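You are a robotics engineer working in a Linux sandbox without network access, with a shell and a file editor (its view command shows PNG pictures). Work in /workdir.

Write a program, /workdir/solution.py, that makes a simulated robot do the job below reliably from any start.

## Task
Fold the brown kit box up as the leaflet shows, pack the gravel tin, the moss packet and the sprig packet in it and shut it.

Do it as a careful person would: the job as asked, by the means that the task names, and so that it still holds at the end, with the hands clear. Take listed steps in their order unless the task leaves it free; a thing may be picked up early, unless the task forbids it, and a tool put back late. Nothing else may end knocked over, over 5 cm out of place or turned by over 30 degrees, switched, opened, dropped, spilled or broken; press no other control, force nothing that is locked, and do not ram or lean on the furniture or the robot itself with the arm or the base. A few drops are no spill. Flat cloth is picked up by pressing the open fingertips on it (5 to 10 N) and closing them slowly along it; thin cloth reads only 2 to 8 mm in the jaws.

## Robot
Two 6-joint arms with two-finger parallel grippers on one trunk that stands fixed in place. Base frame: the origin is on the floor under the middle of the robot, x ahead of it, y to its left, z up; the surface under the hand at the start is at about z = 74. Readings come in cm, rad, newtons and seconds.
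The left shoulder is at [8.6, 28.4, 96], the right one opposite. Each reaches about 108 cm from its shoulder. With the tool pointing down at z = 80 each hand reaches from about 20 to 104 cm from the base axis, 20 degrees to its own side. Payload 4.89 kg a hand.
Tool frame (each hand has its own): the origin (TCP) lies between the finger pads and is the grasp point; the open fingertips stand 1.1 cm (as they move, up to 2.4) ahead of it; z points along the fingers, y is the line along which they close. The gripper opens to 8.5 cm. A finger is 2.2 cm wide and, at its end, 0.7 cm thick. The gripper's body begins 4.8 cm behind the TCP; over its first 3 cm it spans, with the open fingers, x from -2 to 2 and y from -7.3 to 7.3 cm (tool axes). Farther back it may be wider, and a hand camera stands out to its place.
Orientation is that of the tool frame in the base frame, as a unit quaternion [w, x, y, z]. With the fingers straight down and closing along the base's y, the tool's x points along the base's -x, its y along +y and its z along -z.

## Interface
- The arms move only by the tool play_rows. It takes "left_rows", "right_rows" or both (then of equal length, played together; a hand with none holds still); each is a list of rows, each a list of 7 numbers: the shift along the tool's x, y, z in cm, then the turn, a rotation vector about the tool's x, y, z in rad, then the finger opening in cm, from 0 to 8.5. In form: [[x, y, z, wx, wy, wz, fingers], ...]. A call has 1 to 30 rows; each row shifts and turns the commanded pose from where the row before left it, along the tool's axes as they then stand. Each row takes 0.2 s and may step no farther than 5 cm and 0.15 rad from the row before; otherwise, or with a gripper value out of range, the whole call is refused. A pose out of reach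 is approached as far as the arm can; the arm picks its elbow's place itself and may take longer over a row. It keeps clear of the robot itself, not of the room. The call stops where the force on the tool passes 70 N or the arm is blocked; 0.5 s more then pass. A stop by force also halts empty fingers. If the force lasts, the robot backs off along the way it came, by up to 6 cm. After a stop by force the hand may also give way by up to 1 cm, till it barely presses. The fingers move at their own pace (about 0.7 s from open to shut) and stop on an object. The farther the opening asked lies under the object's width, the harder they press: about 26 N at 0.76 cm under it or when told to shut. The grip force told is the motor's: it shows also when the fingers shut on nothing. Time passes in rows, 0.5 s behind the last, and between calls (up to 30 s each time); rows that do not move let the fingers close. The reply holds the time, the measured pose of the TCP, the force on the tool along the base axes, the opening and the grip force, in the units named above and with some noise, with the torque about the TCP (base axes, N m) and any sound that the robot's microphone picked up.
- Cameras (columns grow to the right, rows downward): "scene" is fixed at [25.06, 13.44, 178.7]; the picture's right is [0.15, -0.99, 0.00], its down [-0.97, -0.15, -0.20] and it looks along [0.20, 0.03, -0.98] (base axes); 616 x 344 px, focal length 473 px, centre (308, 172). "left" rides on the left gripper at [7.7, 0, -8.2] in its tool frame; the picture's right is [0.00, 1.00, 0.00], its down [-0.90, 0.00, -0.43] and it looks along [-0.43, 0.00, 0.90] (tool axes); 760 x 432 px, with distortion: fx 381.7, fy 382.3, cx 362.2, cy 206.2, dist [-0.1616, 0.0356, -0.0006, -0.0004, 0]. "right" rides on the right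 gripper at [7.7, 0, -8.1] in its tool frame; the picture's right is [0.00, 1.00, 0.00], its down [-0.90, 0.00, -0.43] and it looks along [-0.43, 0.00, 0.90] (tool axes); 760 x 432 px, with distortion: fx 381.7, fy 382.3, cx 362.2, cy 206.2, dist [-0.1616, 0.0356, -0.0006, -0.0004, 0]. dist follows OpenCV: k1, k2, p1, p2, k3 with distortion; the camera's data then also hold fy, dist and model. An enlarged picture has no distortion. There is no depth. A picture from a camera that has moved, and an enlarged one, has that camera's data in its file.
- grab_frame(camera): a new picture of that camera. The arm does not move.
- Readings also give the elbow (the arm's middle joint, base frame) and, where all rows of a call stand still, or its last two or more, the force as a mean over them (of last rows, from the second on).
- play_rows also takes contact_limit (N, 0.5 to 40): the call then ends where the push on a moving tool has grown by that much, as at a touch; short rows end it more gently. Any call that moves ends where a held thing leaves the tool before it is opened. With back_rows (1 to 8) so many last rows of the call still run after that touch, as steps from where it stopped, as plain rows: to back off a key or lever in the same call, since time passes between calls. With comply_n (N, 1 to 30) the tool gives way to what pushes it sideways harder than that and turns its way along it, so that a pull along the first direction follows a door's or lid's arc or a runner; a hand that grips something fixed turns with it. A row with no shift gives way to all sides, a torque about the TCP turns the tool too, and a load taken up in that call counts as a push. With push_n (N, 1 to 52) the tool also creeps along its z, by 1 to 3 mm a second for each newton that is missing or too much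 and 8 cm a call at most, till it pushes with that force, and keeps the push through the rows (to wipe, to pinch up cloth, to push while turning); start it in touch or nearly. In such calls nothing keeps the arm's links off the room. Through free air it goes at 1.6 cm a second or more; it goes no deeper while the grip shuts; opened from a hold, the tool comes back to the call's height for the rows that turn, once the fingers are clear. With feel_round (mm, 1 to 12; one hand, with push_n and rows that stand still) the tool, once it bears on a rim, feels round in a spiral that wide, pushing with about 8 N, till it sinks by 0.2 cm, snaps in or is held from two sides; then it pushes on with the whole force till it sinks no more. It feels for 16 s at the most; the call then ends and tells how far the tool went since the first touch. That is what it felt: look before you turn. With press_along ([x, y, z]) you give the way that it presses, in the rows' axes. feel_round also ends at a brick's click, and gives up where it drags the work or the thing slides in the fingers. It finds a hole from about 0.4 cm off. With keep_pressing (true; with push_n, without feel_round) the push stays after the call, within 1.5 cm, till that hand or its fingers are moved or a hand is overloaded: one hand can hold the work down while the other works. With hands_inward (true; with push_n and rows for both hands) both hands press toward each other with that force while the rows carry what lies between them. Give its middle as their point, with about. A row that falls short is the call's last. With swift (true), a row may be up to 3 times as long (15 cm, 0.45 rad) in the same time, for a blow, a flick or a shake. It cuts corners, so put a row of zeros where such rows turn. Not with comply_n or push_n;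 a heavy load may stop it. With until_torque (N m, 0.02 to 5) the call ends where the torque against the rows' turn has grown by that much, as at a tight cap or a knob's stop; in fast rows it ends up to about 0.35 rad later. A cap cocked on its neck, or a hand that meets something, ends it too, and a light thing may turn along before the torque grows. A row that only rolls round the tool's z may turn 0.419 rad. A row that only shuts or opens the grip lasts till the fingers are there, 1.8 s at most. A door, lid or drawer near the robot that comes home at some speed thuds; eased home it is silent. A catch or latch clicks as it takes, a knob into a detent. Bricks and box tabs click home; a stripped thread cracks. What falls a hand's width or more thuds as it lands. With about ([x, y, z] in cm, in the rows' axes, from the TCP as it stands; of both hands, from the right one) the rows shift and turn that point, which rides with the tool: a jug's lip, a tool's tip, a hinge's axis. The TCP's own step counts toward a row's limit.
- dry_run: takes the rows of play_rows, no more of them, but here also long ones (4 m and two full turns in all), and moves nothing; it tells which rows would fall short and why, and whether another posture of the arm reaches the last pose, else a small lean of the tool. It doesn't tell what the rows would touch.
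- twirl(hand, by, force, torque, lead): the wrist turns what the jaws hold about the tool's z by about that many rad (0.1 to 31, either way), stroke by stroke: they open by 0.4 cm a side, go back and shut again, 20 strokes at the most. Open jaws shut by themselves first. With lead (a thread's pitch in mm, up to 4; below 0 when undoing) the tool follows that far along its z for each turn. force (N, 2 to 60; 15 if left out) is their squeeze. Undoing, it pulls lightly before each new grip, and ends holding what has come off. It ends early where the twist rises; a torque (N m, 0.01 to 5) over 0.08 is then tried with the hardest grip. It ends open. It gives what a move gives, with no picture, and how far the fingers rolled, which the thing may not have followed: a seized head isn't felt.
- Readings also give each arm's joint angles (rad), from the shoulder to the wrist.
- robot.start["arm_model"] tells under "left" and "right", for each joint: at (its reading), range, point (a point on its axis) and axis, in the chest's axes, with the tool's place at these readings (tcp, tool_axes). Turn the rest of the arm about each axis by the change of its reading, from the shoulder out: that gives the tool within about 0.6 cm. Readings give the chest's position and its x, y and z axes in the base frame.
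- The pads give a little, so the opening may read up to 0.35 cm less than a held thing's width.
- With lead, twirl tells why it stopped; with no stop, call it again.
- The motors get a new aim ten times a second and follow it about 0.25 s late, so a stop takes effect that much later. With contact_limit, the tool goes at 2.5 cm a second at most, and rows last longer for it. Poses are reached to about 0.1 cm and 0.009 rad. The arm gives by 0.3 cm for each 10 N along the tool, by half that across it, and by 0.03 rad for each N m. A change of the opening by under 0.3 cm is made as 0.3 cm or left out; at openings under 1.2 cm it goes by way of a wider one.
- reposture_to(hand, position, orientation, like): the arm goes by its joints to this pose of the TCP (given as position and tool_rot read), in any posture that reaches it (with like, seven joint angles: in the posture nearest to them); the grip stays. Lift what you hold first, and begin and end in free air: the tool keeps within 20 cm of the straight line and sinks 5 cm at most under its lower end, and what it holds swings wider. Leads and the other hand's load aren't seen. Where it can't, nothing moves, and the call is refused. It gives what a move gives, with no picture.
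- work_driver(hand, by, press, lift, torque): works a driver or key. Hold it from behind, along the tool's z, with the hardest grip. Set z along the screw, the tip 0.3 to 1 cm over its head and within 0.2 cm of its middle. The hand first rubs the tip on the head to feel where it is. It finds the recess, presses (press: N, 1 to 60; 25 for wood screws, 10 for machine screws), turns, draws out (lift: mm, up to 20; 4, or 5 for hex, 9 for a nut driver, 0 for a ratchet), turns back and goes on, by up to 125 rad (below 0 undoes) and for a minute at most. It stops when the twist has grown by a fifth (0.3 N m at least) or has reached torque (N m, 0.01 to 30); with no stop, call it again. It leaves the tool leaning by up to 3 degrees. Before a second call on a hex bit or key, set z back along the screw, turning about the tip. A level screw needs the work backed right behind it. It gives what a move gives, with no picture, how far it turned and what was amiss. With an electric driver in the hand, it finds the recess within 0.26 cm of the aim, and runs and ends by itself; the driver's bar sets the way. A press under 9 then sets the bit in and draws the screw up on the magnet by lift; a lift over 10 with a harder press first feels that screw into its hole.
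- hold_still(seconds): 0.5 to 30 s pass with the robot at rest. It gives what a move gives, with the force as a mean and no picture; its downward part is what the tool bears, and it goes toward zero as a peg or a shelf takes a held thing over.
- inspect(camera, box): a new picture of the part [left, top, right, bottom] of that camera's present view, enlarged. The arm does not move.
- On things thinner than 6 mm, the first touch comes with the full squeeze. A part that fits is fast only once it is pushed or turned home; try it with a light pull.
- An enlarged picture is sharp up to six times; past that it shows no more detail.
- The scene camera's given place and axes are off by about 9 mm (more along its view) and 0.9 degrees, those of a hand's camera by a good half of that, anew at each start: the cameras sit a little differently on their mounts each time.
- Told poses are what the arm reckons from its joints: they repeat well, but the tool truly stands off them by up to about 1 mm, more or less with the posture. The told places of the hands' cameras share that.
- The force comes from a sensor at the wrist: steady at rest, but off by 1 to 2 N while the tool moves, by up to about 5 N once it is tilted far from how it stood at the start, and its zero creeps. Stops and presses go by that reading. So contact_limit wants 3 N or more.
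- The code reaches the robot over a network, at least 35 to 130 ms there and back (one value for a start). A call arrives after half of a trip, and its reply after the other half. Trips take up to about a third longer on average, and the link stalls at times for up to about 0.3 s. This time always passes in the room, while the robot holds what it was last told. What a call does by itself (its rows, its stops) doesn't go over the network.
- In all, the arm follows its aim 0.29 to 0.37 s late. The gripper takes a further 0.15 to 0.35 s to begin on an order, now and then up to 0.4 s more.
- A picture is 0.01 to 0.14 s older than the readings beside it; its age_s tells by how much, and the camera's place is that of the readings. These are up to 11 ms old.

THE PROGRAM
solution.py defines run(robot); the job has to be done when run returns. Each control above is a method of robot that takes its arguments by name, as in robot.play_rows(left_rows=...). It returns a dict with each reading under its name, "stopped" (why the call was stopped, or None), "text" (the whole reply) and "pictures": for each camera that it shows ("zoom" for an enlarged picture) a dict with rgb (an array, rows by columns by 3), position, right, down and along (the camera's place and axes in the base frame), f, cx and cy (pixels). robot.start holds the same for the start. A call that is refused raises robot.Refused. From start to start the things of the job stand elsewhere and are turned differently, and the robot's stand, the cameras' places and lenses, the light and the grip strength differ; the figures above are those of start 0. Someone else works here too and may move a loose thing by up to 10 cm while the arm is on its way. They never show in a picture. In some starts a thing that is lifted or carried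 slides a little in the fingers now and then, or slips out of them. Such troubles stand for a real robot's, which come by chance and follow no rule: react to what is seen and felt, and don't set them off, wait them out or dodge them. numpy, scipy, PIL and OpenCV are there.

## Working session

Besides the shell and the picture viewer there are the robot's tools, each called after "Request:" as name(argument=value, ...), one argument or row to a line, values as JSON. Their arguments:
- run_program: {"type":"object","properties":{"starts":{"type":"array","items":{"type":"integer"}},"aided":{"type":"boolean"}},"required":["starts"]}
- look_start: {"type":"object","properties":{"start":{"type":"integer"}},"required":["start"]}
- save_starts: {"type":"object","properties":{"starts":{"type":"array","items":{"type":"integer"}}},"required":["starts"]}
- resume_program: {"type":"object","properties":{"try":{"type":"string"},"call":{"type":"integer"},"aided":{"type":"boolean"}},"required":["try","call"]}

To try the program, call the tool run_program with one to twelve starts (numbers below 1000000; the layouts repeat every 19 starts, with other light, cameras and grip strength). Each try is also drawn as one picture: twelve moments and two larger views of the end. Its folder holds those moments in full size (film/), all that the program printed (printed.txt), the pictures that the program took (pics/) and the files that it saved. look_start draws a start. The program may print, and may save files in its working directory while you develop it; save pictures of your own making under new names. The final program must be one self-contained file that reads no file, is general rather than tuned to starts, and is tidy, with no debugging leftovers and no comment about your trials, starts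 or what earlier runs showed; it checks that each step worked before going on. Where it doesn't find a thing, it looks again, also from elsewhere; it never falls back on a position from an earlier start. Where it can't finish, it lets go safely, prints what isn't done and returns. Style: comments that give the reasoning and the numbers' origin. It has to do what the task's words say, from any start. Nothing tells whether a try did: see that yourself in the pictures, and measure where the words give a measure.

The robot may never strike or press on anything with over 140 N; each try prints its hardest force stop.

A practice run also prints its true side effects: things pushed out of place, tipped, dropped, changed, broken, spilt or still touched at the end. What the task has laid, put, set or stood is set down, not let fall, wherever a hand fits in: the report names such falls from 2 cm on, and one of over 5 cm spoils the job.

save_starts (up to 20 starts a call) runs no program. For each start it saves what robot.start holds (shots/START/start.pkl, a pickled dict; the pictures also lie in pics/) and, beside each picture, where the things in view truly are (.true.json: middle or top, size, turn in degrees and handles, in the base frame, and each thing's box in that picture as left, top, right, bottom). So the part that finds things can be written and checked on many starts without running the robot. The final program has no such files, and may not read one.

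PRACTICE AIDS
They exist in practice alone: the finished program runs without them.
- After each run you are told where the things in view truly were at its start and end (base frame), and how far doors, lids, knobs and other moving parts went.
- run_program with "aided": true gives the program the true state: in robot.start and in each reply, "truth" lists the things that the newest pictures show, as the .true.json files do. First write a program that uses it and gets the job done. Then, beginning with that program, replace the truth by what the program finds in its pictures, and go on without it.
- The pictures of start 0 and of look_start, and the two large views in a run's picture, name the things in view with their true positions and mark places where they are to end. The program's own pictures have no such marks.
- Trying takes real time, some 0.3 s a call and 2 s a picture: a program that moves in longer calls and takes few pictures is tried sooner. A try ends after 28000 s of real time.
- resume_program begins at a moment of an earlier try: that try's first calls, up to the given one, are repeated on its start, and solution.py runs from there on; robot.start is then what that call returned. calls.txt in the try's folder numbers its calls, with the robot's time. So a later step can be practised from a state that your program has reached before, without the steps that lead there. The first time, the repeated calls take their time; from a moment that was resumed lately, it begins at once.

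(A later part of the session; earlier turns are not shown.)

Request:
run_program(
  starts=[13,14,16,17,18,9,15],
  aided=true,
)

```text
start 13: the program ran to its end; ended at 770 s after 364 calls; force stops 0; side effects: none; picture: runs/079_start13/film.png
truly, at the start (base frame, cm): brown kit box middle [47.8, 20.5, 74.1], turned -13.0 degrees; gravel tin middle [77.2, 0.4, 75.0], turned 99.0 degrees; brown kit box inside top [47.8, 20.6, 74.3], turned -13.0 degrees; moss packet middle [50.8, -11.3, 75.0], turned -8.0 degrees; sprig packet middle [48.8, -25.2, 75.0], turned 23.0 degrees; brown kit box right side middle [59.3, 17.8, 74.1], turned to 0.0 degrees (shut 90.0, open 0.0); brown kit box front wall middle [45.0, 8.4, 74.1], turned to -0.0 degrees (shut 90.0, open 0.0); brown kit box right front ear middle [56.6, 5.9, 74.1], turned to -0.0 degrees (shut 90.0, open 0.0); brown kit box back wall middle [50.6, 32.5, 74.1], turned to -0.0 degrees (shut 90.0, open 0.0); brown kit box right back ear middle [62.1, 29.7, 74.1], turned to 0.0 degrees (shut 90.0, open 0.0); brown kit box wall top middle [44.4, 5.5, 74.1], turned to -0.0 degrees (shut 90.0, open 0.0); brown kit box left side middle [36.3, 23.1, 74.1], turned to 0.0 degrees (shut 90.0, open 0.0); brown kit box inner wall middle [43.7, 2.7, 74.1], turned to -0.0 degrees (shut 90.0, open 0.0); brown kit box left front ear middle [33.6, 11.2, 74.1], turned to -0.0 degrees (shut 90.0, open 0.0); brown kit box left back ear middle [39.1, 35.0, 74.1], turned to 0.0 degrees (shut 90.0, open 0.0); brown kit box lid middle [53.2, 44.0, 74.1], turned to 0.0 degrees (shut 90.0, open 0.0)
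truly, at the end (base frame, cm): brown kit box wall top middle [53.6, -17.0, 79.4], turned to 93.9 degrees (shut 90.0, open 0.0); brown kit box front wall middle [53.6, -17.4, 76.8], turned to 89.5 degrees (shut 90.0, open 0.0); brown kit box inner wall middle [53.6, -16.7, 76.8], turned to 86.6 degrees (shut 90.0, open 0.0); brown kit box lid flap middle [53.6, -16.3, 76.9], turned to 84.9 degrees (shut 90.0, open 0.0); brown kit box lid middle [53.9, -7.0, 79.3], turned to 93.5 degrees (shut 90.0, open 0.0); brown kit box right lid wing middle [62.6, -7.5, 77.2], turned to 90.9 degrees (shut 90.0, open 0.0); brown kit box right side middle [63.0, -7.9, 76.8], turned to 89.7 degrees (shut 90.0, open 0.0); brown kit box left lid wing middle [45.1, -7.1, 77.2], turned to 88.8 degrees (shut 90.0, open 0.0); brown kit box left side middle [44.7, -7.4, 76.8], turned to 89.7 degrees (shut 90.0, open 0.0); brown kit box back wall middle [54.1, 2.1, 76.8], turned to 87.7 degrees (shut 90.0, open 0.0); leaflet middle [85.1, 40.6, 87.3], turned -92.0 degrees
truly, parts that move: brown kit box right side turns from 90 (shut) to 0 (open) degrees: 0 at the start, 0 to 130.5 on the way, 89.7 at the end; brown kit box front wall turns from 90 (shut) to 0 (open) degrees: -0 at the start, -0 to 91.2 on the way, 89.5 at the end; brown kit box right front ear turns from 90 (shut) to 0 (open) degrees: -0 at the start, -0 to 138.2 on the way, 89.6 at the end; brown kit box back wall turns from 90 (shut) to 0 (open) degrees: -0 at the start, -0.2 to 90.6 on the way, 87.7 at the end; brown kit box right back ear turns from 90 (shut) to 0 (open) degrees: 0 at the start, 0 to 149 on the way, 89.5 at the end; brown kit box wall top turns from 90 (shut) to 0 (open) degrees: -0 at the start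, -0 to 96.7 on the way, 93.9 at the end; brown kit box left side turns from 90 (shut) to 0 (open) degrees: 0 at the start, 0 to 129.1 on the way, 89.7 at the end; brown kit box inner wall turns from 90 (shut) to 0 (open) degrees: -0 at the start, -0 to 109.1 on the way, 86.6 at the end
The box is folded, packed and shut.
end 364 calls 770 s sim, 501 s real  NS=90 FS=90 NFE=90 FFE=90 NBE=90 FBE=90 FW=90 WT=94 IW=87 BW=88 LID=94 NW=89 FWG=91 FL=85

start 14: the program ran to its end; ended at 806 s after 396 calls; force stops 0; side effects: none; picture: runs/079_start14/film.png
truly, at the start (base frame, cm): brown kit box middle [50.1, 9.6, 74.1], turned 34.0 degrees; gravel tin middle [42.7, -23.3, 75.0], turned 85.0 degrees; brown kit box inside top [50.0, 9.7, 74.3], turned 34.0 degrees; moss packet middle [55.3, -26.7, 75.0], turned 72.0 degrees; sprig packet middle [36.8, -31.5, 75.0], turned 164.0 degrees; brown kit box front wall middle [56.9, -0.6, 74.1], turned to -0.0 degrees (shut 90.0, open 0.0); brown kit box right side middle [59.9, 16.2, 74.1], turned to -0.0 degrees (shut 90.0, open 0.0); brown kit box right front ear middle [66.7, 6.0, 74.1], turned to -0.0 degrees (shut 90.0, open 0.0); brown kit box wall top middle [58.6, -3.1, 74.1], turned to -0.0 degrees (shut 90.0, open 0.0); brown kit box inner wall middle [60.2, -5.6, 74.1], turned to -0.0 degrees (shut 90.0, open 0.0); brown kit box left side middle [40.3, 3.0, 74.1], turned to 0.0 degrees (shut 90.0, open 0.0); brown kit box back wall middle [43.2, 19.8, 74.1], turned to -0.0 degrees (shut 90.0, open 0.0); brown kit box left front ear middle [47.1, -7.2, 74.1], turned to -0.0 degrees (shut 90.0, open 0.0); brown kit box right back ear middle [53.1, 26.3, 74.1], turned to 0.0 degrees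 (shut 90.0, open 0.0); brown kit box left back ear middle [33.5, 13.2, 74.1], turned to 0.0 degrees (shut 90.0, open 0.0); leaflet middle [87.4, 13.1, 87.3], turned -87.0 degrees
truly, at the end (base frame, cm): brown kit box wall top middle [48.6, -17.1, 79.4], turned to 94.5 degrees (shut 90.0, open 0.0); brown kit box front wall middle [48.6, -17.4, 76.8], turned to 89.5 degrees (shut 90.0, open 0.0); brown kit box lid flap middle [48.6, -16.3, 76.9], turned to 85.1 degrees (shut 90.0, open 0.0); brown kit box inner wall middle [48.6, -16.8, 76.8], turned to 86.0 degrees (shut 90.0, open 0.0); brown kit box lid middle [48.6, -7.0, 79.3], turned to 93.3 degrees (shut 90.0, open 0.0); brown kit box right lid wing middle [57.3, -7.4, 77.2], turned to 90.4 degrees (shut 90.0, open 0.0); brown kit box right side middle [57.7, -7.7, 76.8], turned to 90.3 degrees (shut 90.0, open 0.0); brown kit box left lid wing middle [39.8, -7.3, 77.2], turned to 89.3 degrees (shut 90.0, open 0.0); brown kit box left side middle [39.4, -7.7, 76.8], turned to 89.7 degrees (shut 90.0, open 0.0); brown kit box back wall middle [48.6, 2.0, 76.8], turned to 87.7 degrees (shut 90.0, open 0.0); leaflet middle [87.4, 13.1, 87.3], turned -87.0 degrees
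truly, parts that move: brown kit box front wall turns from 90 (shut) to 0 (open) degrees: -0 at the start, -0 to 91.2 on the way, 89.5 at the end; brown kit box right side turns from 90 (shut) to 0 (open) degrees: -0 at the start, -0 to 132.1 on the way, 90.3 at the end; brown kit box right front ear turns from 90 (shut) to 0 (open) degrees: -0 at the start, -0 to 138.9 on the way, 89.6 at the end; brown kit box wall top turns from 90 (shut) to 0 (open) degrees: -0 at the start, -0 to 97.3 on the way, 94.5 at the end; brown kit box inner wall turns from 90 (shut) to 0 (open) degrees: -0 at the start, -0 to 108.9 on the way, 86 at the end; brown kit box left side turns from 90 (shut) to 0 (open) degrees: 0 at the start, 0 to 130 on the way, 89.7 at the end; brown kit box back wall turns from 90 (shut) to 0 (open) degrees: -0 at the start, -0.2 to 90.5 on the way, 87.7 at the end; brown kit box left front ear turns from 90 (shut) to 0 (open) degrees: -0 at the start, -0 to 139.4 on the way, 89.6 at the end
Trying again: stopped in row 5 (right hand): the held thing left the tool; the commanded pose is now the measured one
The box is folded, packed and shut.
end 396 calls 806 s sim, 527 s real  NS=90 FS=90 NFE=90 FFE=90 NBE=90 FBE=90 FW=90 WT=94 IW=86 BW=88 LID=93 NW=89 FWG=90 FL=85

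start 16: the program ran to its end; ended at 782 s after 376 calls; force stops 0; side effects: none; picture: runs/079_start16/film.png
truly, at the start (base frame, cm): brown kit box middle [50.8, 7.7, 74.1], turned 14.0 degrees; gravel tin middle [41.0, -22.1, 75.0], turned -45.0 degrees; brown kit box inside top [50.8, 7.9, 74.3], turned 14.0 degrees; moss packet middle [55.9, -33.4, 75.0], turned 128.0 degrees; sprig packet middle [51.4, -21.4, 75.0], turned -57.0 degrees; brown kit box right side middle [62.3, 10.6, 74.1], turned to 0.0 degrees (shut 90.0, open 0.0); brown kit box back wall middle [47.9, 19.7, 74.1], turned to -0.0 degrees (shut 90.0, open 0.0); brown kit box right back ear middle [59.3, 22.5, 74.1], turned to 0.0 degrees (shut 90.0, open 0.0); brown kit box front wall middle [53.8, -4.2, 74.1], turned to -0.0 degrees (shut 90.0, open 0.0); brown kit box left side middle [39.4, 4.9, 74.1], turned to 0.0 degrees (shut 90.0, open 0.0); brown kit box right front ear middle [65.2, -1.3, 74.1], turned to -0.0 degrees (shut 90.0, open 0.0); leaflet middle [81.3, 2.6, 87.3], turned -100.0 degrees; brown kit box left back ear middle [36.4, 16.8, 74.1], turned to 0.0 degrees (shut 90.0, open 0.0); brown kit box wall top middle [54.5, -7.1, 74.1], turned to -0.0 degrees (shut 90.0, open 0.0); brown kit box lid middle [45.0, 31.2, 74.1], turned to 0.0 degrees (shut 90.0, open 0.0); brown kit box inner wall middle [55.2, -10.0, 74.1], turned to -0.0 degrees (shut 90.0, open 0.0)
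truly, at the end (base frame, cm): brown kit box wall top middle [49.0, -16.8, 79.4], turned to 94.0 degrees (shut 90.0, open 0.0); brown kit box lid flap middle [49.0, -16.1, 77.1], turned to 85.7 degrees (shut 90.0, open 0.0); brown kit box front wall middle [49.0, -17.2, 76.8], turned to 89.5 degrees (shut 90.0, open 0.0); brown kit box inner wall middle [49.0, -16.5, 76.8], turned to 86.3 degrees (shut 90.0, open 0.0); brown kit box lid middle [49.2, -6.8, 79.4], turned to 92.8 degrees (shut 90.0, open 0.0); brown kit box right lid wing middle [57.9, -7.3, 77.3], turned to 91.3 degrees (shut 90.0, open 0.0); brown kit box right side middle [58.4, -7.7, 76.8], turned to 89.7 degrees (shut 90.0, open 0.0); brown kit box left lid wing middle [40.5, -7.0, 77.3], turned to 89.7 degrees (shut 90.0, open 0.0); brown kit box left side middle [40.0, -7.3, 76.8], turned to 89.7 degrees (shut 90.0, open 0.0); brown kit box back wall middle [49.4, 2.3, 76.8], turned to 87.6 degrees (shut 90.0, open 0.0); leaflet middle [81.3, 2.6, 87.3], turned -100.0 degrees
truly, parts that move: brown kit box right side turns from 90 (shut) to 0 (open) degrees: 0 at the start, 0 to 134.2 on the way, 89.7 at the end; brown kit box back wall turns from 90 (shut) to 0 (open) degrees: -0 at the start, -0.2 to 90.5 on the way, 87.6 at the end; brown kit box right back ear turns from 90 (shut) to 0 (open) degrees: 0 at the start, -0.3 to 149.4 on the way, 89.5 at the end; brown kit box front wall turns from 90 (shut) to 0 (open) degrees: -0 at the start, -0 to 91.2 on the way, 89.5 at the end; brown kit box left side turns from 90 (shut) to 0 (open) degrees: 0 at the start, 0 to 127.3 on the way, 89.7 at the end; brown kit box right front ear turns from 90 (shut) to 0 (open) degrees: -0 at the start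, -0.2 to 137.7 on the way, 89.6 at the end; brown kit box left back ear turns from 90 (shut) to 0 (open) degrees: 0 at the start, 0 to 150.4 on the way, 89.5 at the end; brown kit box wall top turns from 90 (shut) to 0 (open) degrees: -0 at the start, -0 to 97.1 on the way, 94 at the end
The box is folded, packed and shut.
end 376 calls 782 s sim, 498 s real  NS=90 FS=90 NFE=90 FFE=90 NBE=90 FBE=90 FW=90 WT=94 IW=86 BW=88 LID=93 NW=90 FWG=91 FL=86

start 17: the program ran to its end; ended at 387 s after 207 calls; force stops 0; side effects: none; picture: runs/079_start17/film.png
truly, at the start (base frame, cm): brown kit box middle [40.2, 20.3, 74.1], turned 7.0 degrees; gravel tin middle [43.5, -18.3, 75.0], turned -66.0 degrees; brown kit box inside top [40.2, 20.5, 74.3], turned 7.0 degrees; moss packet middle [28.2, -1.8, 75.0], turned -167.0 degrees; sprig packet middle [53.0, -11.2, 75.0], turned 172.0 degrees; leaflet middle [71.2, 27.4, 87.3], turned -79.0 degrees; brown kit box right back ear middle [50.4, 34.0, 74.1], turned to 0.0 degrees (shut 90.0, open 0.0); brown kit box right side middle [51.9, 21.8, 74.1], turned to 0.0 degrees (shut 90.0, open 0.0); brown kit box right lid wing middle [47.8, 46.0, 74.1], turned to 0.0 degrees (shut 90.0, open 0.0); brown kit box back wall middle [38.7, 32.6, 74.1], turned to -0.0 degrees (shut 90.0, open 0.0); brown kit box inner wall middle [42.5, 2.2, 74.1], turned to -0.0 degrees (shut 90.0, open 0.0); brown kit box lid middle [37.2, 44.3, 74.1], turned to 0.0 degrees (shut 90.0, open 0.0); brown kit box right front ear middle [53.5, 9.7, 74.1], turned to -0.0 degrees (shut 90.0, open 0.0); brown kit box wall top middle [42.1, 5.1, 74.1], turned to -0.0 degrees (shut 90.0, open 0.0); brown kit box front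 wall middle [41.8, 8.1, 74.1], turned to -0.0 degrees (shut 90.0, open 0.0); brown kit box left back ear middle [27.0, 31.0, 74.1], turned to 0.0 degrees (shut 90.0, open 0.0)
truly, at the end (base frame, cm): brown kit box middle [40.0, 27.3, 74.1], turned 0.0 degrees; brown kit box inside top [40.0, 27.4, 74.3], turned 0.0 degrees; moss packet middle [28.2, -1.8, 75.0], turned -167.0 degrees; sprig packet middle [53.0, -11.2, 75.0], turned 172.0 degrees; brown kit box wall top middle [40.0, 17.9, 79.6], turned to 69.8 degrees (shut 90.0, open 0.0); brown kit box right back ear middle [46.1, 36.7, 76.8], turned to 87.8 degrees (shut 90.0, open 0.0); brown kit box right side middle [49.1, 27.3, 76.8], turned to 89.7 degrees (shut 90.0, open 0.0); brown kit box front wall middle [40.0, 17.6, 76.8], turned to 89.7 degrees (shut 90.0, open 0.0); brown kit box inner wall middle [40.0, 18.3, 77.1], turned to 107.6 degrees (shut 90.0, open 0.0); brown kit box right front ear middle [46.3, 18.0, 76.8], turned to 89.6 degrees (shut 90.0, open 0.0); brown kit box left front ear middle [33.7, 17.9, 76.9], turned to 89.6 degrees (shut 90.0, open 0.0); brown kit box back wall middle [39.9, 39.6, 74.2], turned to 0.1 degrees (shut 90.0, open 0.0); brown kit box left back ear middle [33.6, 36.6, 76.9], turned to 89.3 degrees (shut 90.0, open 0.0); leaflet middle [71.2, 27.4, 87.3], turned -79.0 degrees; brown kit box right lid wing middle [50.6, 51.8, 74.2], turned to 0.6 degrees (shut 90.0, open 0.0); brown kit box left side middle [30.7, 27.2, 76.8], turned to 88.3 degrees (shut 90.0, open 0.0)
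truly, parts that move: brown kit box right back ear turns from 90 (shut) to 0 (open) degrees: 0 at the start, 0 to 149.5 on the way, 87.8 at the end; brown kit box right side turns from 90 (shut) to 0 (open) degrees: 0 at the start, 0 to 131.5 on the way, 89.7 at the end; brown kit box right lid wing turns from 90 (shut) to 0 (open) degrees: 0 at the start, 0 to 0.6 on the way, 0.6 at the end; brown kit box back wall turns from 90 (shut) to 0 (open) degrees: -0 at the start, -0.1 to 7.4 on the way, 0.1 at the end; brown kit box inner wall turns from 90 (shut) to 0 (open) degrees: -0 at the start, -0 to 107.8 on the way, 107.6 at the end; brown kit box lid turns from 90 (shut) to 0 (open) degrees: 0 at the start, -0.4 to 0 on the way, -0.1 at the end; brown kit box right front ear turns from 90 (shut) to 0 (open) degrees: -0 at the start, -0 to 139.3 on the way, 89.6 at the end; brown kit box wall top turns from 90 (shut) to 0 (open) degrees: -0 at the start, -0 to 96.9 on the way, 69.8 at the end
Trouble in roll_front_wall: the wall is not between the fingers
Trouble in roll_front_wall: the box is not seen where and as it should be
Trouble in roll_front_wall: the box is not seen where and as it should be
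Trouble in roll_front_wall: the box is not seen where and as it should be
Not done: roll_front_wall, raise_back_wall, pack, draw_tray_over, fold_wings_and_flap, shut
end 207 calls 387 s sim, 244 s real  NS=88 FS=90 NFE=90 FFE=90 NBE=89 FBE=88 FW=90 WT=70 IW=108

start 18: the program ran to its end; ended at 988 s after 463 calls; force stops 0; side effects: none; picture: runs/079_start18/film.png
truly, at the start (base frame, cm): brown kit box middle [41.8, 15.2, 74.1], turned 1.0 degrees; gravel tin middle [63.1, -3.5, 75.0], turned -141.0 degrees; brown kit box inside top [41.8, 15.3, 74.3], turned 1.0 degrees; moss packet middle [28.7, -17.5, 75.0], turned 40.0 degrees; sprig packet middle [40.0, -13.3, 75.0], turned 44.0 degrees; leaflet middle [69.4, 34.9, 87.3], turned -96.0 degrees; brown kit box right side middle [53.6, 15.4, 74.1], turned to 0.0 degrees (shut 90.0, open 0.0); brown kit box right back ear middle [53.3, 27.7, 74.1], turned to 0.0 degrees (shut 90.0, open 0.0); brown kit box inner wall middle [42.2, -3.1, 74.1], turned to -0.0 degrees (shut 90.0, open 0.0); brown kit box right front ear middle [53.9, 3.2, 74.1], turned to -0.0 degrees (shut 90.0, open 0.0); brown kit box wall top middle [42.2, -0.2, 74.1], turned to -0.0 degrees (shut 90.0, open 0.0); brown kit box back wall middle [41.5, 27.5, 74.1], turned to -0.0 degrees (shut 90.0, open 0.0); brown kit box right lid wing middle [52.1, 39.9, 74.1], turned to 0.0 degrees (shut 90.0, open 0.0); brown kit box front wall middle [42.1, 2.8, 74.1], turned to -0.0 degrees (shut 90.0, open 0.0); brown kit box lid middle [41.3, 39.3, 74.1], turned to 0.0 degrees (shut 90.0, open 0.0); brown kit box left front ear middle [30.3, 2.6, 74.1], turned to -0.0 degrees (shut 90.0, open 0.0)
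truly, at the end (base frame, cm): brown kit box wall top middle [40.1, -17.8, 79.4], turned to 94.5 degrees (shut 90.0, open 0.0); brown kit box front wall middle [40.1, -18.1, 76.8], turned to 89.5 degrees (shut 90.0, open 0.0); brown kit box inner wall middle [40.1, -17.5, 76.8], turned to 86.0 degrees (shut 90.0, open 0.0); brown kit box lid flap middle [40.0, -17.0, 76.7], turned to 84.5 degrees (shut 90.0, open 0.0); brown kit box lid middle [39.7, -7.8, 79.2], turned to 93.9 degrees (shut 90.0, open 0.0); brown kit box right lid wing middle [48.4, -7.7, 77.1], turned to 91.1 degrees (shut 90.0, open 0.0); brown kit box right side middle [48.8, -8.1, 76.8], turned to 90.4 degrees (shut 90.0, open 0.0); brown kit box left lid wing middle [31.0, -8.4, 77.1], turned to 89.2 degrees (shut 90.0, open 0.0); brown kit box left side middle [30.6, -8.8, 76.8], turned to 89.7 degrees (shut 90.0, open 0.0); brown kit box back wall middle [39.4, 1.3, 76.8], turned to 87.7 degrees (shut 90.0, open 0.0); leaflet middle [69.4, 34.9, 87.3], turned -96.0 degrees
truly, parts that move: brown kit box right side turns from 90 (shut) to 0 (open) degrees: 0 at the start, 0 to 134 on the way, 90.4 at the end; brown kit box right back ear turns from 90 (shut) to 0 (open) degrees: 0 at the start, -0.2 to 149 on the way, 89.5 at the end; brown kit box inner wall turns from 90 (shut) to 0 (open) degrees: -0 at the start, -1.6 to 110.5 on the way, 86 at the end; brown kit box right front ear turns from 90 (shut) to 0 (open) degrees: -0 at the start, -0 to 138.7 on the way, 89.6 at the end; brown kit box wall top turns from 90 (shut) to 0 (open) degrees: -0 at the start, -0 to 97.7 on the way, 94.5 at the end; brown kit box back wall turns from 90 (shut) to 0 (open) degrees: -0 at the start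, -0.2 to 90.5 on the way, 87.7 at the end; brown kit box right lid wing turns from 90 (shut) to 0 (open) degrees: 0 at the start, 0 to 156.4 on the way, 91.1 at the end; brown kit box front wall turns from 90 (shut) to 0 (open) degrees: -0 at the start, -0.4 to 91.2 on the way, 89.5 at the end
Trouble in roll_front_wall: the wall is not between the fingers
Trouble in fold_wings_and_flap: the far wing does not stay folded
The box is folded, packed and shut.
end 463 calls 987 s sim, 652 s real  NS=90 FS=90 NFE=90 FFE=90 NBE=90 FBE=90 FW=90 WT=94 IW=86 BW=88 LID=94 NW=89 FWG=91 FL=84

start 9: the program ran to its end; ended at 761 s after 378 calls; force stops 0; side effects: none; picture: runs/079_start9/film.png
truly, at the start (base frame, cm): brown kit box middle [39.8, 24.7, 74.1], turned 18.0 degrees; gravel tin middle [56.7, -17.1, 75.0], turned -77.0 degrees; brown kit box inside top [39.7, 24.9, 74.3], turned 18.0 degrees; moss packet middle [26.7, -11.0, 75.0], turned 50.0 degrees; sprig packet middle [38.3, -11.3, 75.0], turned -77.0 degrees; leaflet middle [68.3, 37.8, 87.3], turned -90.0 degrees; brown kit box right side middle [51.0, 28.4, 74.1], turned to 0.0 degrees (shut 90.0, open 0.0); brown kit box right back ear middle [47.2, 40.0, 74.1], turned to 0.0 degrees (shut 90.0, open 0.0); brown kit box right front ear middle [54.8, 16.7, 74.1], turned to -0.0 degrees (shut 90.0, open 0.0); brown kit box back wall middle [36.0, 36.5, 74.1], turned to -0.0 degrees (shut 90.0, open 0.0); brown kit box inner wall middle [45.4, 7.4, 74.1], turned to -0.0 degrees (shut 90.0, open 0.0); brown kit box front wall middle [43.6, 13.0, 74.1], turned to -0.0 degrees (shut 90.0, open 0.0); brown kit box right lid wing middle [42.5, 51.4, 74.1], turned to 0.0 degrees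 (shut 90.0, open 0.0); brown kit box wall top middle [44.5, 10.2, 74.1], turned to -0.0 degrees (shut 90.0, open 0.0); brown kit box lid middle [32.3, 47.7, 74.1], turned to 0.0 degrees (shut 90.0, open 0.0); brown kit box left side middle [28.5, 21.1, 74.1], turned to 0.0 degrees (shut 90.0, open 0.0)
truly, at the end (base frame, cm): brown kit box wall top middle [40.0, -17.7, 79.4], turned to 94.1 degrees (shut 90.0, open 0.0); brown kit box lid flap middle [40.0, -16.9, 77.1], turned to 85.9 degrees (shut 90.0, open 0.0); brown kit box front wall middle [40.0, -18.0, 76.8], turned to 89.5 degrees (shut 90.0, open 0.0); brown kit box inner wall middle [40.0, -17.3, 76.8], turned to 86.2 degrees (shut 90.0, open 0.0); brown kit box lid middle [40.0, -7.6, 79.4], turned to 92.7 degrees (shut 90.0, open 0.0); brown kit box right lid wing middle [48.7, -8.0, 77.3], turned to 91.4 degrees (shut 90.0, open 0.0); brown kit box right side middle [49.2, -8.3, 76.8], turned to 89.7 degrees (shut 90.0, open 0.0); brown kit box left lid wing middle [31.4, -7.9, 77.3], turned to 90.1 degrees (shut 90.0, open 0.0); brown kit box left side middle [30.9, -8.3, 76.8], turned to 89.7 degrees (shut 90.0, open 0.0); brown kit box back wall middle [40.1, 1.5, 76.8], turned to 87.6 degrees (shut 90.0, open 0.0); leaflet middle [68.3, 37.8, 87.3], turned -90.0 degrees
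truly, parts that move: brown kit box right side turns from 90 (shut) to 0 (open) degrees: 0 at the start, 0 to 130.9 on the way, 89.7 at the end; brown kit box right back ear turns from 90 (shut) to 0 (open) degrees: 0 at the start, 0 to 147.4 on the way, 89.5 at the end; brown kit box right front ear turns from 90 (shut) to 0 (open) degrees: -0 at the start, -0 to 138 on the way, 89.6 at the end; brown kit box back wall turns from 90 (shut) to 0 (open) degrees: -0 at the start, -0.2 to 90.6 on the way, 87.6 at the end; brown kit box inner wall turns from 90 (shut) to 0 (open) degrees: -0 at the start, -0 to 109.3 on the way, 86.2 at the end; brown kit box front wall turns from 90 (shut) to 0 (open) degrees: -0 at the start, -0 to 91.2 on the way, 89.5 at the end; brown kit box right lid wing turns from 90 (shut) to 0 (open) degrees: 0 at the start, 0 to 156.8 on the way, 91.4 at the end; brown kit box wall top turns from 90 (shut) to 0 (open) degrees: -0 at the start, -0 to 97.4 on the way, 94.1 at the end
The box is folded, packed and shut.
end 378 calls 761 s sim, 492 s real  NS=90 FS=90 NFE=90 FFE=90 NBE=90 FBE=90 FW=90 WT=94 IW=86 BW=88 LID=93 NW=90 FWG=91 FL=86

start 15: the program ran to its end; ended at 771 s after 379 calls; force stops 0; side effects: none; picture: runs/079_start15/film.png
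truly, at the start (base frame, cm): brown kit box middle [49.5, 11.6, 74.1], turned 23.0 degrees; gravel tin middle [44.3, -18.8, 75.0], turned 84.0 degrees; brown kit box inside top [49.4, 11.8, 74.3], turned 23.0 degrees; moss packet middle [61.5, -25.1, 75.0], turned -62.0 degrees; sprig packet middle [71.5, -23.5, 75.0], turned 159.0 degrees; brown kit box right side middle [60.3, 16.3, 74.1], turned to 0.0 degrees (shut 90.0, open 0.0); leaflet middle [86.2, 13.7, 87.3], turned -88.0 degrees; brown kit box right front ear middle [65.2, 5.1, 74.1], turned to -0.0 degrees (shut 90.0, open 0.0); brown kit box right back ear middle [55.4, 27.6, 74.1], turned to 0.0 degrees (shut 90.0, open 0.0); brown kit box front wall middle [54.4, 0.3, 74.1], turned to -0.0 degrees (shut 90.0, open 0.0); brown kit box back wall middle [44.6, 23.0, 74.1], turned to -0.0 degrees (shut 90.0, open 0.0); brown kit box wall top middle [55.5, -2.4, 74.1], turned to -0.0 degrees (shut 90.0, open 0.0); brown kit box inner wall middle [56.7, -5.1, 74.1], turned to -0.0 degrees (shut 90.0, open 0.0); brown kit box left front ear middle [43.5, -4.3, 74.1], turned to -0.0 degrees (shut 90.0, open 0.0); brown kit box right lid wing middle [49.6, 38.4, 74.1], turned to 0.0 degrees (shut 90.0, open 0.0); brown kit box left side middle [38.6, 7.0, 74.1], turned to 0.0 degrees (shut 90.0, open 0.0)
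truly, at the end (base frame, cm): brown kit box middle [54.7, -8.0, 74.1], turned -1.0 degrees; brown kit box wall top middle [54.6, -17.3, 79.4], turned to 94.0 degrees (shut 90.0, open 0.0); brown kit box front wall middle [54.6, -17.6, 76.8], turned to 89.5 degrees (shut 90.0, open 0.0); brown kit box inner wall middle [54.6, -17.0, 76.8], turned to 86.4 degrees (shut 90.0, open 0.0); brown kit box lid flap middle [54.6, -16.5, 76.7], turned to 84.5 degrees (shut 90.0, open 0.0); brown kit box lid middle [54.7, -7.3, 79.2], turned to 93.9 degrees (shut 90.0, open 0.0); brown kit box right lid wing middle [63.4, -7.6, 77.1], turned to 90.7 degrees (shut 90.0, open 0.0); brown kit box right side middle [63.8, -8.1, 76.8], turned to 90.0 degrees (shut 90.0, open 0.0); brown kit box left lid wing middle [46.0, -7.5, 77.1], turned to 88.8 degrees (shut 90.0, open 0.0); brown kit box left side middle [45.5, -7.9, 76.8], turned to 89.7 degrees (shut 90.0, open 0.0); brown kit box back wall middle [54.8, 1.8, 76.8], turned to 87.7 degrees (shut 90.0, open 0.0); leaflet middle [86.2, 13.7, 87.3], turned -88.0 degrees
truly, parts that move: brown kit box right side turns from 90 (shut) to 0 (open) degrees: 0 at the start, 0 to 133 on the way, 90 at the end; brown kit box right front ear turns from 90 (shut) to 0 (open) degrees: -0 at the start, -0 to 138.9 on the way, 89.6 at the end; brown kit box right back ear turns from 90 (shut) to 0 (open) degrees: 0 at the start, -0.2 to 149.7 on the way, 89.5 at the end; brown kit box front wall turns from 90 (shut) to 0 (open) degrees: -0 at the start, -0 to 91.2 on the way, 89.5 at the end; brown kit box back wall turns from 90 (shut) to 0 (open) degrees: -0 at the start, -0.2 to 90.5 on the way, 87.7 at the end; brown kit box wall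 top turns from 90 (shut) to 0 (open) degrees: -0 at the start, -0 to 97.5 on the way, 94 at the end; brown kit box inner wall turns from 90 (shut) to 0 (open) degrees: -0 at the start, -0.1 to 109.5 on the way, 86.4 at the end; brown kit box left front ear turns from 90 (shut) to 0 (open) degrees: -0 at the start, -0 to 137.8 on the way, 89.6 at the end
The box is folded, packed and shut.
end 379 calls 771 s sim, 485 s real  NS=90 FS=90 NFE=90 FFE=90 NBE=90 FBE=90 FW=90 WT=94 IW=86 BW=88 LID=94 NW=89 FWG=91 FL=84
```

```bash
cd /workdir; echo "--- 17"; awk '/^== roll/{p=1} p' runs/079_start17/log.txt | head -62 | cut -c1-190
```

```text
--- 17
== roll_front_wall call 125 NS=72 FS=70 NFE=80 FFE=82 NBE=90 FBE=88
 126   268 play l[ 9.9   4.02 11.95] w4.03 F[1 0 0] r[  0.07 -22.03  17.91] w8.53 F[ 0  1 -1]
 127   269 hold
   #19 fit_box [39.96 27.31  0.03] z74.01 err [-0.22 -0.01  0.64] 
 129   272 play r[ -1.01 -24.97  12.02] w0.00 F[1 2 0]
 130   273 hold
 131   274 play l[9.84 2.   7.99] w4.03 F[0 0 0]
 132   278 play l[9.87 2.02 2.28] w4.03 F[1 0 0]
 133   280 play l[9.06 2.08 2.25] w0.27 F[0 0 2] FS=90
 134   281 play l[9.15 2.5  3.46] w0.32 F[ 1 -1  0] BW=7 tilt8
 135   284 play r[ -0.91 -20.32   0.84] w0.00 F[1 1 0] tilt8
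 136   286 play l[9.11 2.08 2.36] w0.27 F[1 0 0] FW=11 WT=6 IW=5 BW=0
 137   288 play l[9.13 2.12 2.25] w0.27 F[-1  1 15]
 138   294 play r[-0.9  -6.89  7.76] w0.00 F[ 1 -4  3] NS=74 NFE=103 FFE=94 FW=91 WT=43 IW=13
 139   296 play r[-0.94 -6.2   7.02] w0.00 F[ 0 -3  4] NS=77 NFE=109 WT=57
 140   297 play r[-0.91 -5.7   6.37] w0.00 F[-1 -4  6] NS=82 NFE=114 FFE=103 WT=68
 141   299 play r[-0.91 -6.53  6.35] w1.45 F[1 2 6] FFE=90 WT=69
 142   300 play r[-0.89 -7.25  6.32] w2.88 F[1 1 4] NFE=113 WT=71 IW=12
 143   301 play r[-0.94 -8.01  6.34] w4.37 F[1 2 5] NFE=112 FW=89 WT=72 IW=10
 144   303 play r[-0.92 -8.04  5.37] w4.37 F[0 2 5] NS=90 NFE=111 FW=88 WT=84 IW=12
 145   304 play r[-0.97 -8.2   6.35] w4.28 F[1 0 1] NS=85 NFE=100 FW=86 WT=78 IW=8
 146   306 play r[-0.98 -8.15  5.36] w4.33 F[-2  2  4] NS=89 NFE=99 WT=88 IW=11
 147   307 play r[-0.98 -8.19  6.35] w4.28 F[ 1 -1  1] NS=86 NFE=94 WT=79 IW=7
 148   309 play r[-0.98 -8.15  5.34] w4.33 F[0 1 4] NS=89 WT=88 IW=11
 149   310 play r[-0.96 -8.21  6.33] w4.28 F[ 0 -1  1] NS=87 NFE=91 WT=79 IW=7
 150   312 play r[-0.95 -8.15  5.31] w4.33 F[0 0 3] NS=89 WT=90 IW=9
 151   314 play r[-0.98 -8.2   6.31] w4.28 F[ 0 -1  1] NS=87 NFE=90 WT=80 IW=7
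 152   316 play r[-0.95 -8.1   2.25] w4.33 F[0 2 4] NS=90 FW=88 WT=97 IW=41
 153   318 play r[-0.94 -8.34  1.69] w3.13 F[0 4 1] IW=53
 154   320 play r[-0.89 -8.82  1.68] w2.29 F[1 6 0] IW=64
 155   322 play r[-0.88 -8.99  1.95] w1.99 F[ 2  5 -3] FS=91 WT=86 IW=78 tilt1
 156   324 play r[-0.88 -9.07  2.15] w1.85 F[ 2  4 -4] WT=81 IW=86 tilt2
 157   326 play r[-0.89 -9.12  2.33] w1.76 F[ 1  4 -6] WT=79 IW=89 tilt3
 158   327 play r[-0.93 -9.16  2.65] w1.45 F[ 0 -1 -7] NS=89 FW=89 WT=72 IW=100 BW=2 tilt4
!! trouble in roll_front_wall : the wall is not between the fingers
 159   329 hold WT=70 IW=105 tilt4
 160   331 play r[-0.95 -9.2   2.78] w3.04 F[0 0 0] FS=90 IW=108 BW=0
 161   332 play r[-0.98 -9.15 10.97] w3.04 F[0 0 1]
 162   334 play r[-1.09 -9.14 26.04] w3.04 F[-1  0 -1]
 163   335 play l[9.14 2.09 1.74] w3.00 F[1 0 0]
 164   336 play l[9.12 6.1  8.66] w3.00 F[ 0 -1  0]
 165   338 play l[ 9.16  6.1  26.01] w3.00 F[ 1  0 -1]
 166   341 play l[ 2.24 28.06 28.02] w8.53 F[0 0 0] r[  2.02 -13.98  28.04] w8.48 F[-1  0 -1]
 167   342 hold
   #20 fit_box [39.93 27.3   0.43] z74.01 err [-0.03  0.04  0.15] front wall=91/89.7 wall top=51/69.8 inner wall=55/107.6 
== roll_front_wall call 169 NS=88 FS=90 NFE=90 FFE=90 NBE=89 FBE=88 FW=90 WT=70 IW=108
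 170   345 play l[ 9.84  4.02 11.89] w3.99 F[0 0 0] r[  0.07 -21.98  17.99] w8.48 F[-1  0  0]
 171   346 hold
   #21 fit_box [39.93 27.3   0.43] z74.01 err [-0.03  0.04  0.13] the box is not seen where and as it should be
!! trouble in roll_front_wall : the box is not seen where and as it should be
 173   348 hold
 174   349 play r[  0.05 -21.97  17.97] w8.48 F[-1  0  0]
 175   350 play r[ -0.05 -22.01  25.95] w8.48 F[-1  0  0]
 176   351 play r[ -0.   -22.02  26.  ] w8.48 F[-1  0  0]
 177   353 play l[ 9.85  4.17 12.12] w5.52 F[1 0 0]
 178   354 play l[ 9.88  8.18 19.11] w5.52 F[1 0 0]
 179   355 play l[ 9.83  8.15 25.96] w5.52 F[ 1 -1 -1]
 180   357 play l[ 2.09 27.97 27.96] w8.53 F[0 0 0] r[  1.99 -13.97  28.04] w8.48 F[0 0 0]
 181   358 hold
   #22 fit_box [39.93 27.31  0.45] z74.01 err [-0.04  0.05  0.17] back wall=0/0.1 lid=-0/-0.1 
== roll_front_wall call 183 NS=88 FS=90 NFE=90 FFE=90 NBE=89 FBE=88 FW=90 WT=70 IW=108
 184   361 play l[ 9.76  4.   12.04] w4.03 F[1 0 0] r[ -0.02 -22.01  18.05] w8.48 F[0 0 0]
```

```bash
cd /workdir && echo "--- 18"; awk '/^== roll/{p=1} /^== raise_back/{p=0} p' runs/079_start18/log.txt | head -60 | cut -c1-190
```

```text
--- 18
== roll_front_wall call 125 NS=70 FS=70 NFE=81 FFE=81 NBE=88 FBE=87
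 126   268 play l[ 9.91  4.03 11.99] w4.00 F[0 0 1] r[  0.   -21.98  18.11] w8.53 F[1 0 1]
 127   270 hold
   #19 fit_box [39.27 22.78  1.23] z74.00 err [-0.15  0.06  0.01] 
 129   273 play r[ -0.98 -25.    12.07] w0.00 F[1 1 1]
 130   274 hold
 131   276 play l[9.84 1.95 7.96] w4.00 F[-1  0  0]
 132   280 play l[9.82 1.93 2.29] w4.00 F[0 0 1]
 133   282 play l[9.06 1.96 2.37] w0.29 F[-1  0  2] FS=90
 134   284 play l[9.04 2.43 3.49] w0.29 F[0 0 1] BW=1 off[-0.15  0.36 -0.16] tilt2
 135   286 play r[ -0.98 -20.48   0.67] w0.00 F[-2 -4  0] off[-0.03  0.58 -0.32] tilt2
 136   288 play l[9.24 2.29 2.94] w0.32 F[ 0  9 16] FW=2 WT=2 IW=2 BW=0 off[ 0.07  0.52 -0.78]
 137   290 play l[9.24 2.28 2.94] w0.32 F[ 1  9 15] off[ 0.07  0.5  -0.78]
 138   297 play r[-1.06 -6.79  7.51] w0.00 F[1 0 1] FW=0 WT=5 IW=-2 off[ 0.03  0.34 -0.62]
 139   298 play r[-1.1  -6.09  6.68] w0.00 F[1 0 1] off[ 0.01  0.32 -0.62]
 140   300 play r[-1.02 -5.7   5.9 ] w0.00 F[0 0 1] off[ 0.01  0.32 -0.62]
 141   301 play r[-1.   -6.76  5.92] w1.40 F[2 0 0] off[ 0.01  0.3  -0.62]
 142   303 play r[-1.03 -7.43  5.89] w2.81 F[0 0 1] off[ 0.01  0.3  -0.62]
 143   304 play r[-0.98 -8.17  5.95] w4.28 F[0 0 0] off[ 0.01  0.3  -0.62]
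 144   306 play r[-0.99 -8.22  4.9 ] w4.28 F[0 0 1] off[ 0.01  0.3  -0.62]
 145   307 play r[-0.95 -8.21  6.13] w4.28 F[ 0 -1  0] off[ 0.01  0.3  -0.62]
 146   309 play r[-1.01 -8.22  4.96] w4.28 F[0 0 1] off[ 0.01  0.3  -0.62]
 147   310 play r[-0.99 -8.19  6.15] w4.28 F[0 0 0] off[ 0.01  0.3  -0.62]
 148   312 play r[-1.01 -8.18  4.96] w4.28 F[0 0 0] off[ 0.01  0.28 -0.47]
 149   313 play r[-1.07 -8.22  6.1 ] w4.28 F[ 0  0 -1] off[ 0.01  0.28 -0.47]
 150   315 play r[-1.   -8.27  4.92] w4.28 F[ 0 -1  1] off[ 0.01  0.26 -0.47]
 151   317 play r[-1.   -8.23  6.12] w4.28 F[0 0 0] off[ 0.01  0.26 -0.47]
 152   320 play r[-1.03 -8.22  1.84] w4.28 F[ 0 -1  1] off[ 0.01  0.26 -0.47]
 153   322 play r[-1.   -8.54  1.51] w2.99 F[0 0 0]
 154   323 play r[-0.99 -9.07  1.54] w2.02 F[ 1 -1  0]
 155   325 play r[-0.99 -9.16  1.83] w0.00 F[1 0 0]
!! trouble in roll_front_wall : the wall is not between the fingers
 156   327 hold
 157   329 play r[-1.   -9.17  1.9 ] w2.99 F[1 0 0]
 158   330 play r[-0.99 -9.17  9.86] w2.99 F[ 0  0 -1]
 159   332 play r[-1.01 -9.17 26.04] w2.99 F[ 0  0 -1]
 160   333 play l[9.06 1.99 2.49] w2.99 F[-1  0  1] FS=79
 161   334 play l[9.1  6.03 9.4 ] w2.99 F[-1  0  1]
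 162   336 play l[ 9.06  6.05 26.03] w2.99 F[-1  0  0]
 163   340 play l[ 2.01 28.04 28.02] w8.50 F[0 0 0] r[  1.91 -14.05  28.05] w8.53 F[1 1 0]
 164   341 hold
   #20 fit_box [39.13 23.07  0.61] z74.00 err [-0.15  0.06 -0.01] front wall=2/0.0 wall top=-0/4.9 inner wall=-0/-1.5 
== roll_front_wall call 166 NS=70 FS=79 NFE=80 FFE=81 NBE=87 FBE=87 WT=5 IW=-2
 167   344 play l[ 9.89  3.99 11.98] w4.00 F[0 1 1] r[ -0.01 -22.06  18.06] w8.53 F[1 0 1]
 168   345 hold
   #21 fit_box [39.07 23.05  0.87] z74.00 err [-0.19  0.03  0.11] 
 170   348 play r[ -0.99 -24.92  12.03] w0.00 F[2 1 0]
 171   349 hold
 172   350 play l[9.93 1.97 8.02] w4.00 F[0 0 1]
 173   354 play l[9.97 2.01 2.39] w4.00 F[0 0 1]
 174   356 play l[9.22 1.99 2.31] w0.29 F[0 0 0] FS=90
 175   357 play l[9.22 2.46 3.52] w0.29 F[0 0 0] BW=8 tilt9
 176   360 play r[ -0.97 -20.38   0.75] w0.00 F[1 1 0] tilt8
 177   362 play l[9.25 2.03 2.36] w0.29 F[0 1 1] FW=8 WT=11 IW=3 BW=-0
 178   364 play l[9.25 2.07 2.32] w0.29 F[-3  0 13]
 179   371 play r[-0.98 -6.89  7.68] w0.00 F[ 0 -5  3] NS=71 NFE=106 FFE=92 FW=91 WT=44 IW=12
 180   372 play r[-0.99 -6.22  6.97] w0.00 F[ 0 -6  5] NS=75 NFE=113 FFE=96 WT=58
 181   373 play r[-0.98 -5.79  6.34] w0.00 F[ 0 -7  9] NS=80 NFE=121 FFE=109 WT=68
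 182   375 play r[-0.98 -6.64  6.38] w1.40 F[0 1 7] FFE=90 WT=69
 183   376 play r[-0.97 -7.34  6.34] w2.84 F[0 1 7]
```

```bash
cd /workdir && for d in runs/078_start* runs/079_start* runs/073_start*; do echo "$d: $(awk '/^== roll/{p=1;n=0} /^== raise_back/{p=0} p' $d/log.txt | awk '/w2\.[0-9][0-9] F.*IW=/{if(!q&&/r\[/&&$0~/ 1\.[4-8]/)q=1} q&&c<9{c++; s=$0; sub(/.*play r\[/,"",s); gsub(/off\[[^]]*\]/,"",s); gsub(/F\[[^]]*\]/,"",s); sub(/^[^]]* ([0-9.]+) *\]/,"",s); gsub(/ +/," ",s); gsub(/heard: /,"",s); gsub(/(NS|FS|FW|BW|NFE|FFE)=[0-9-]+/,"",s); printf "%s|", s}')"; done | sed 's/runs\///; s/  */ /g; s/STOP[^|]*/STOP/g' | cut -c1-260
```

```text
078_start10: w2.33 IW=64| w1.52 WT=74 IW=98 tilt1| w0.93 WT=71 IW=109 tilt2| w1.64 WT=77 IW=102| w0.96 WT=78| w0.96 WT=83 IW=98 click, click| w0.96 | w4.03 IW=96| w4.03 |
078_start11: w2.37 WT=96 IW=64| w0.93 WT=71 IW=109| w1.65 WT=78 IW=101| w0.96 WT=79| w0.96 WT=82 IW=98 click, click| w0.96 | w4.05 IW=97| w4.05 | w0.00 |
078_start12: w2.30 WT=96 IW=64| w0.93 WT=71 IW=109| w1.63 WT=77 IW=102| w0.96 WT=79| w0.96 WT=92 IW=89 click, click| w0.96 | w4.03 | w4.03 | w0.00 |
078_start6: w2.33 IW=63| w1.80 WT=80 IW=87 tilt1| w0.93 WT=70 IW=110 tilt2| w1.68 WT=71 IW=99 tilt1| w1.12 IW=104| w0.95 WT=82 IW=99 click, click| w0.95 | w4.05 IW=97| w4.05 |
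078_start7: w2.32 IW=64| w0.92 WT=72 IW=109| w1.60 WT=78 IW=102| w0.97 WT=79| w0.97 WT=82 IW=98 click, click| w0.97 | w4.05 IW=97| w4.05 | w0.00 |
078_start8: w2.33 WT=96 IW=64 | w0.93 WT=71 IW=109| w1.61 WT=77 IW=102| w0.96 WT=78| w0.96 WT=83 IW=97 click, click| w0.96 | w4.03 IW=96| w4.03 | w0.00 |
079_start13: w2.28 WT=94 IW=67| w0.92 WT=71 IW=109| w1.60 WT=76 IW=103| w0.96 WT=78| w0.96 WT=90 IW=91 click, click| w0.96 | w4.04 | w4.04 | w0.00 |
079_start14: w2.35 IW=64| w1.84 WT=81 IW=86 tilt1| w1.03 WT=70 IW=109 tilt2| w1.63 WT=77 IW=102| w0.96 WT=79| w0.96 WT=81 IW=99 click, click| w0.96 | w4.04 IW=98| w4.04 |
079_start15: w2.32 WT=96 IW=64| w0.92 WT=71 IW=110| w1.59 WT=77 IW=102| w0.96 WT=78| w0.96 WT=83 IW=98 click, click| w0.96 | w4.04 IW=96| w4.04 | w0.00 |
079_start16: w2.32 WT=96 IW=65| w0.92 WT=71 IW=109 tilt1| w1.65 WT=77 IW=102| w0.95 WT=78| w0.95 WT=89 IW=91 click, click| w0.95 | w4.03 | w4.03 | w0.00 |
079_start17: w2.29 IW=64| w1.99 WT=86 IW=78 tilt1| w1.85 WT=81 IW=86 tilt2| w1.76 WT=79 IW=89 tilt3| w1.45 WT=72 IW=100 tilt4|!! trouble in roll_front_wall : the wall is not between the fingers| 159 329 hold WT=70 IW=105 tilt4| w3.04 IW=108 | w3.04 |
079_start18: w2.30 WT=97 IW=63| w1.94 WT=84 IW=82 tilt1| w1.48 WT=73 IW=99 tilt2| w1.33 WT=70 IW=104 tilt3| w0.94 IW=110 tilt4| w1.69 IW=100 tilt1| w1.04 IW=107 | w0.97 WT=81 IW=100 click, click| w0.97 |
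079_start9: w2.36 WT=96 IW=64| w0.92 WT=71 IW=109| w1.64 WT=77 IW=102| w0.96 WT=78| w0.96 WT=83 IW=98 click, click| w0.96 | w4.04 IW=96| w4.04 | w0.00 |
073_start1: w2.32 WT=96 IW=64| w0.92 WT=71 IW=109 tilt1| w1.61 WT=77 IW=102| w0.97 WT=78| w0.97 WT=88 IW=92 click, click| w0.97 | w4.05 | w4.05 | w0.00 |
073_start15: w2.32 WT=96 IW=64| w0.92 WT=71 IW=109 tilt1| w1.59 WT=77 IW=102| w0.96 WT=78| w0.96 WT=83 IW=97 click, click| w0.96 | w4.04 IW=96| w4.04 | w0.00 |
073_start2: w2.31 WT=94 IW=67| w0.91 WT=71 IW=109 tilt1| w1.61 WT=77 IW=102| w0.94 WT=78| w0.94 WT=92 IW=89 click, click| w0.94 WT=93 IW=87| w4.03 WT=92| w4.03 | w0.00 |
073_start3: w2.37 IW=64| w1.92 WT=83 IW=84 tilt2| w1.47 WT=73 IW=100 tilt2| w0.93 WT=70 IW=110 tilt4| w1.68 WT=71 IW=101 tilt2| w0.96 WT=70 IW=110 tilt1| w0.96 WT=81 IW=100 click, click| w0.96 | w4.05 IW=98|
073_start4: w2.32 WT=95 IW=66| w0.93 WT=71 IW=109| w1.65 WT=76 IW=103| w0.96 WT=77| w0.96 WT=83 IW=98 click, click| w0.96 | w4.03 IW=96| w4.03 | w0.00 |
073_start5: w2.33 IW=64| w0.92 WT=71 IW=109 tilt1| w1.63 WT=77 IW=102| w0.96 WT=79| w0.96 WT=90 IW=91 click, click| w0.96 | w4.04 | w4.04 | w0.00 |
```

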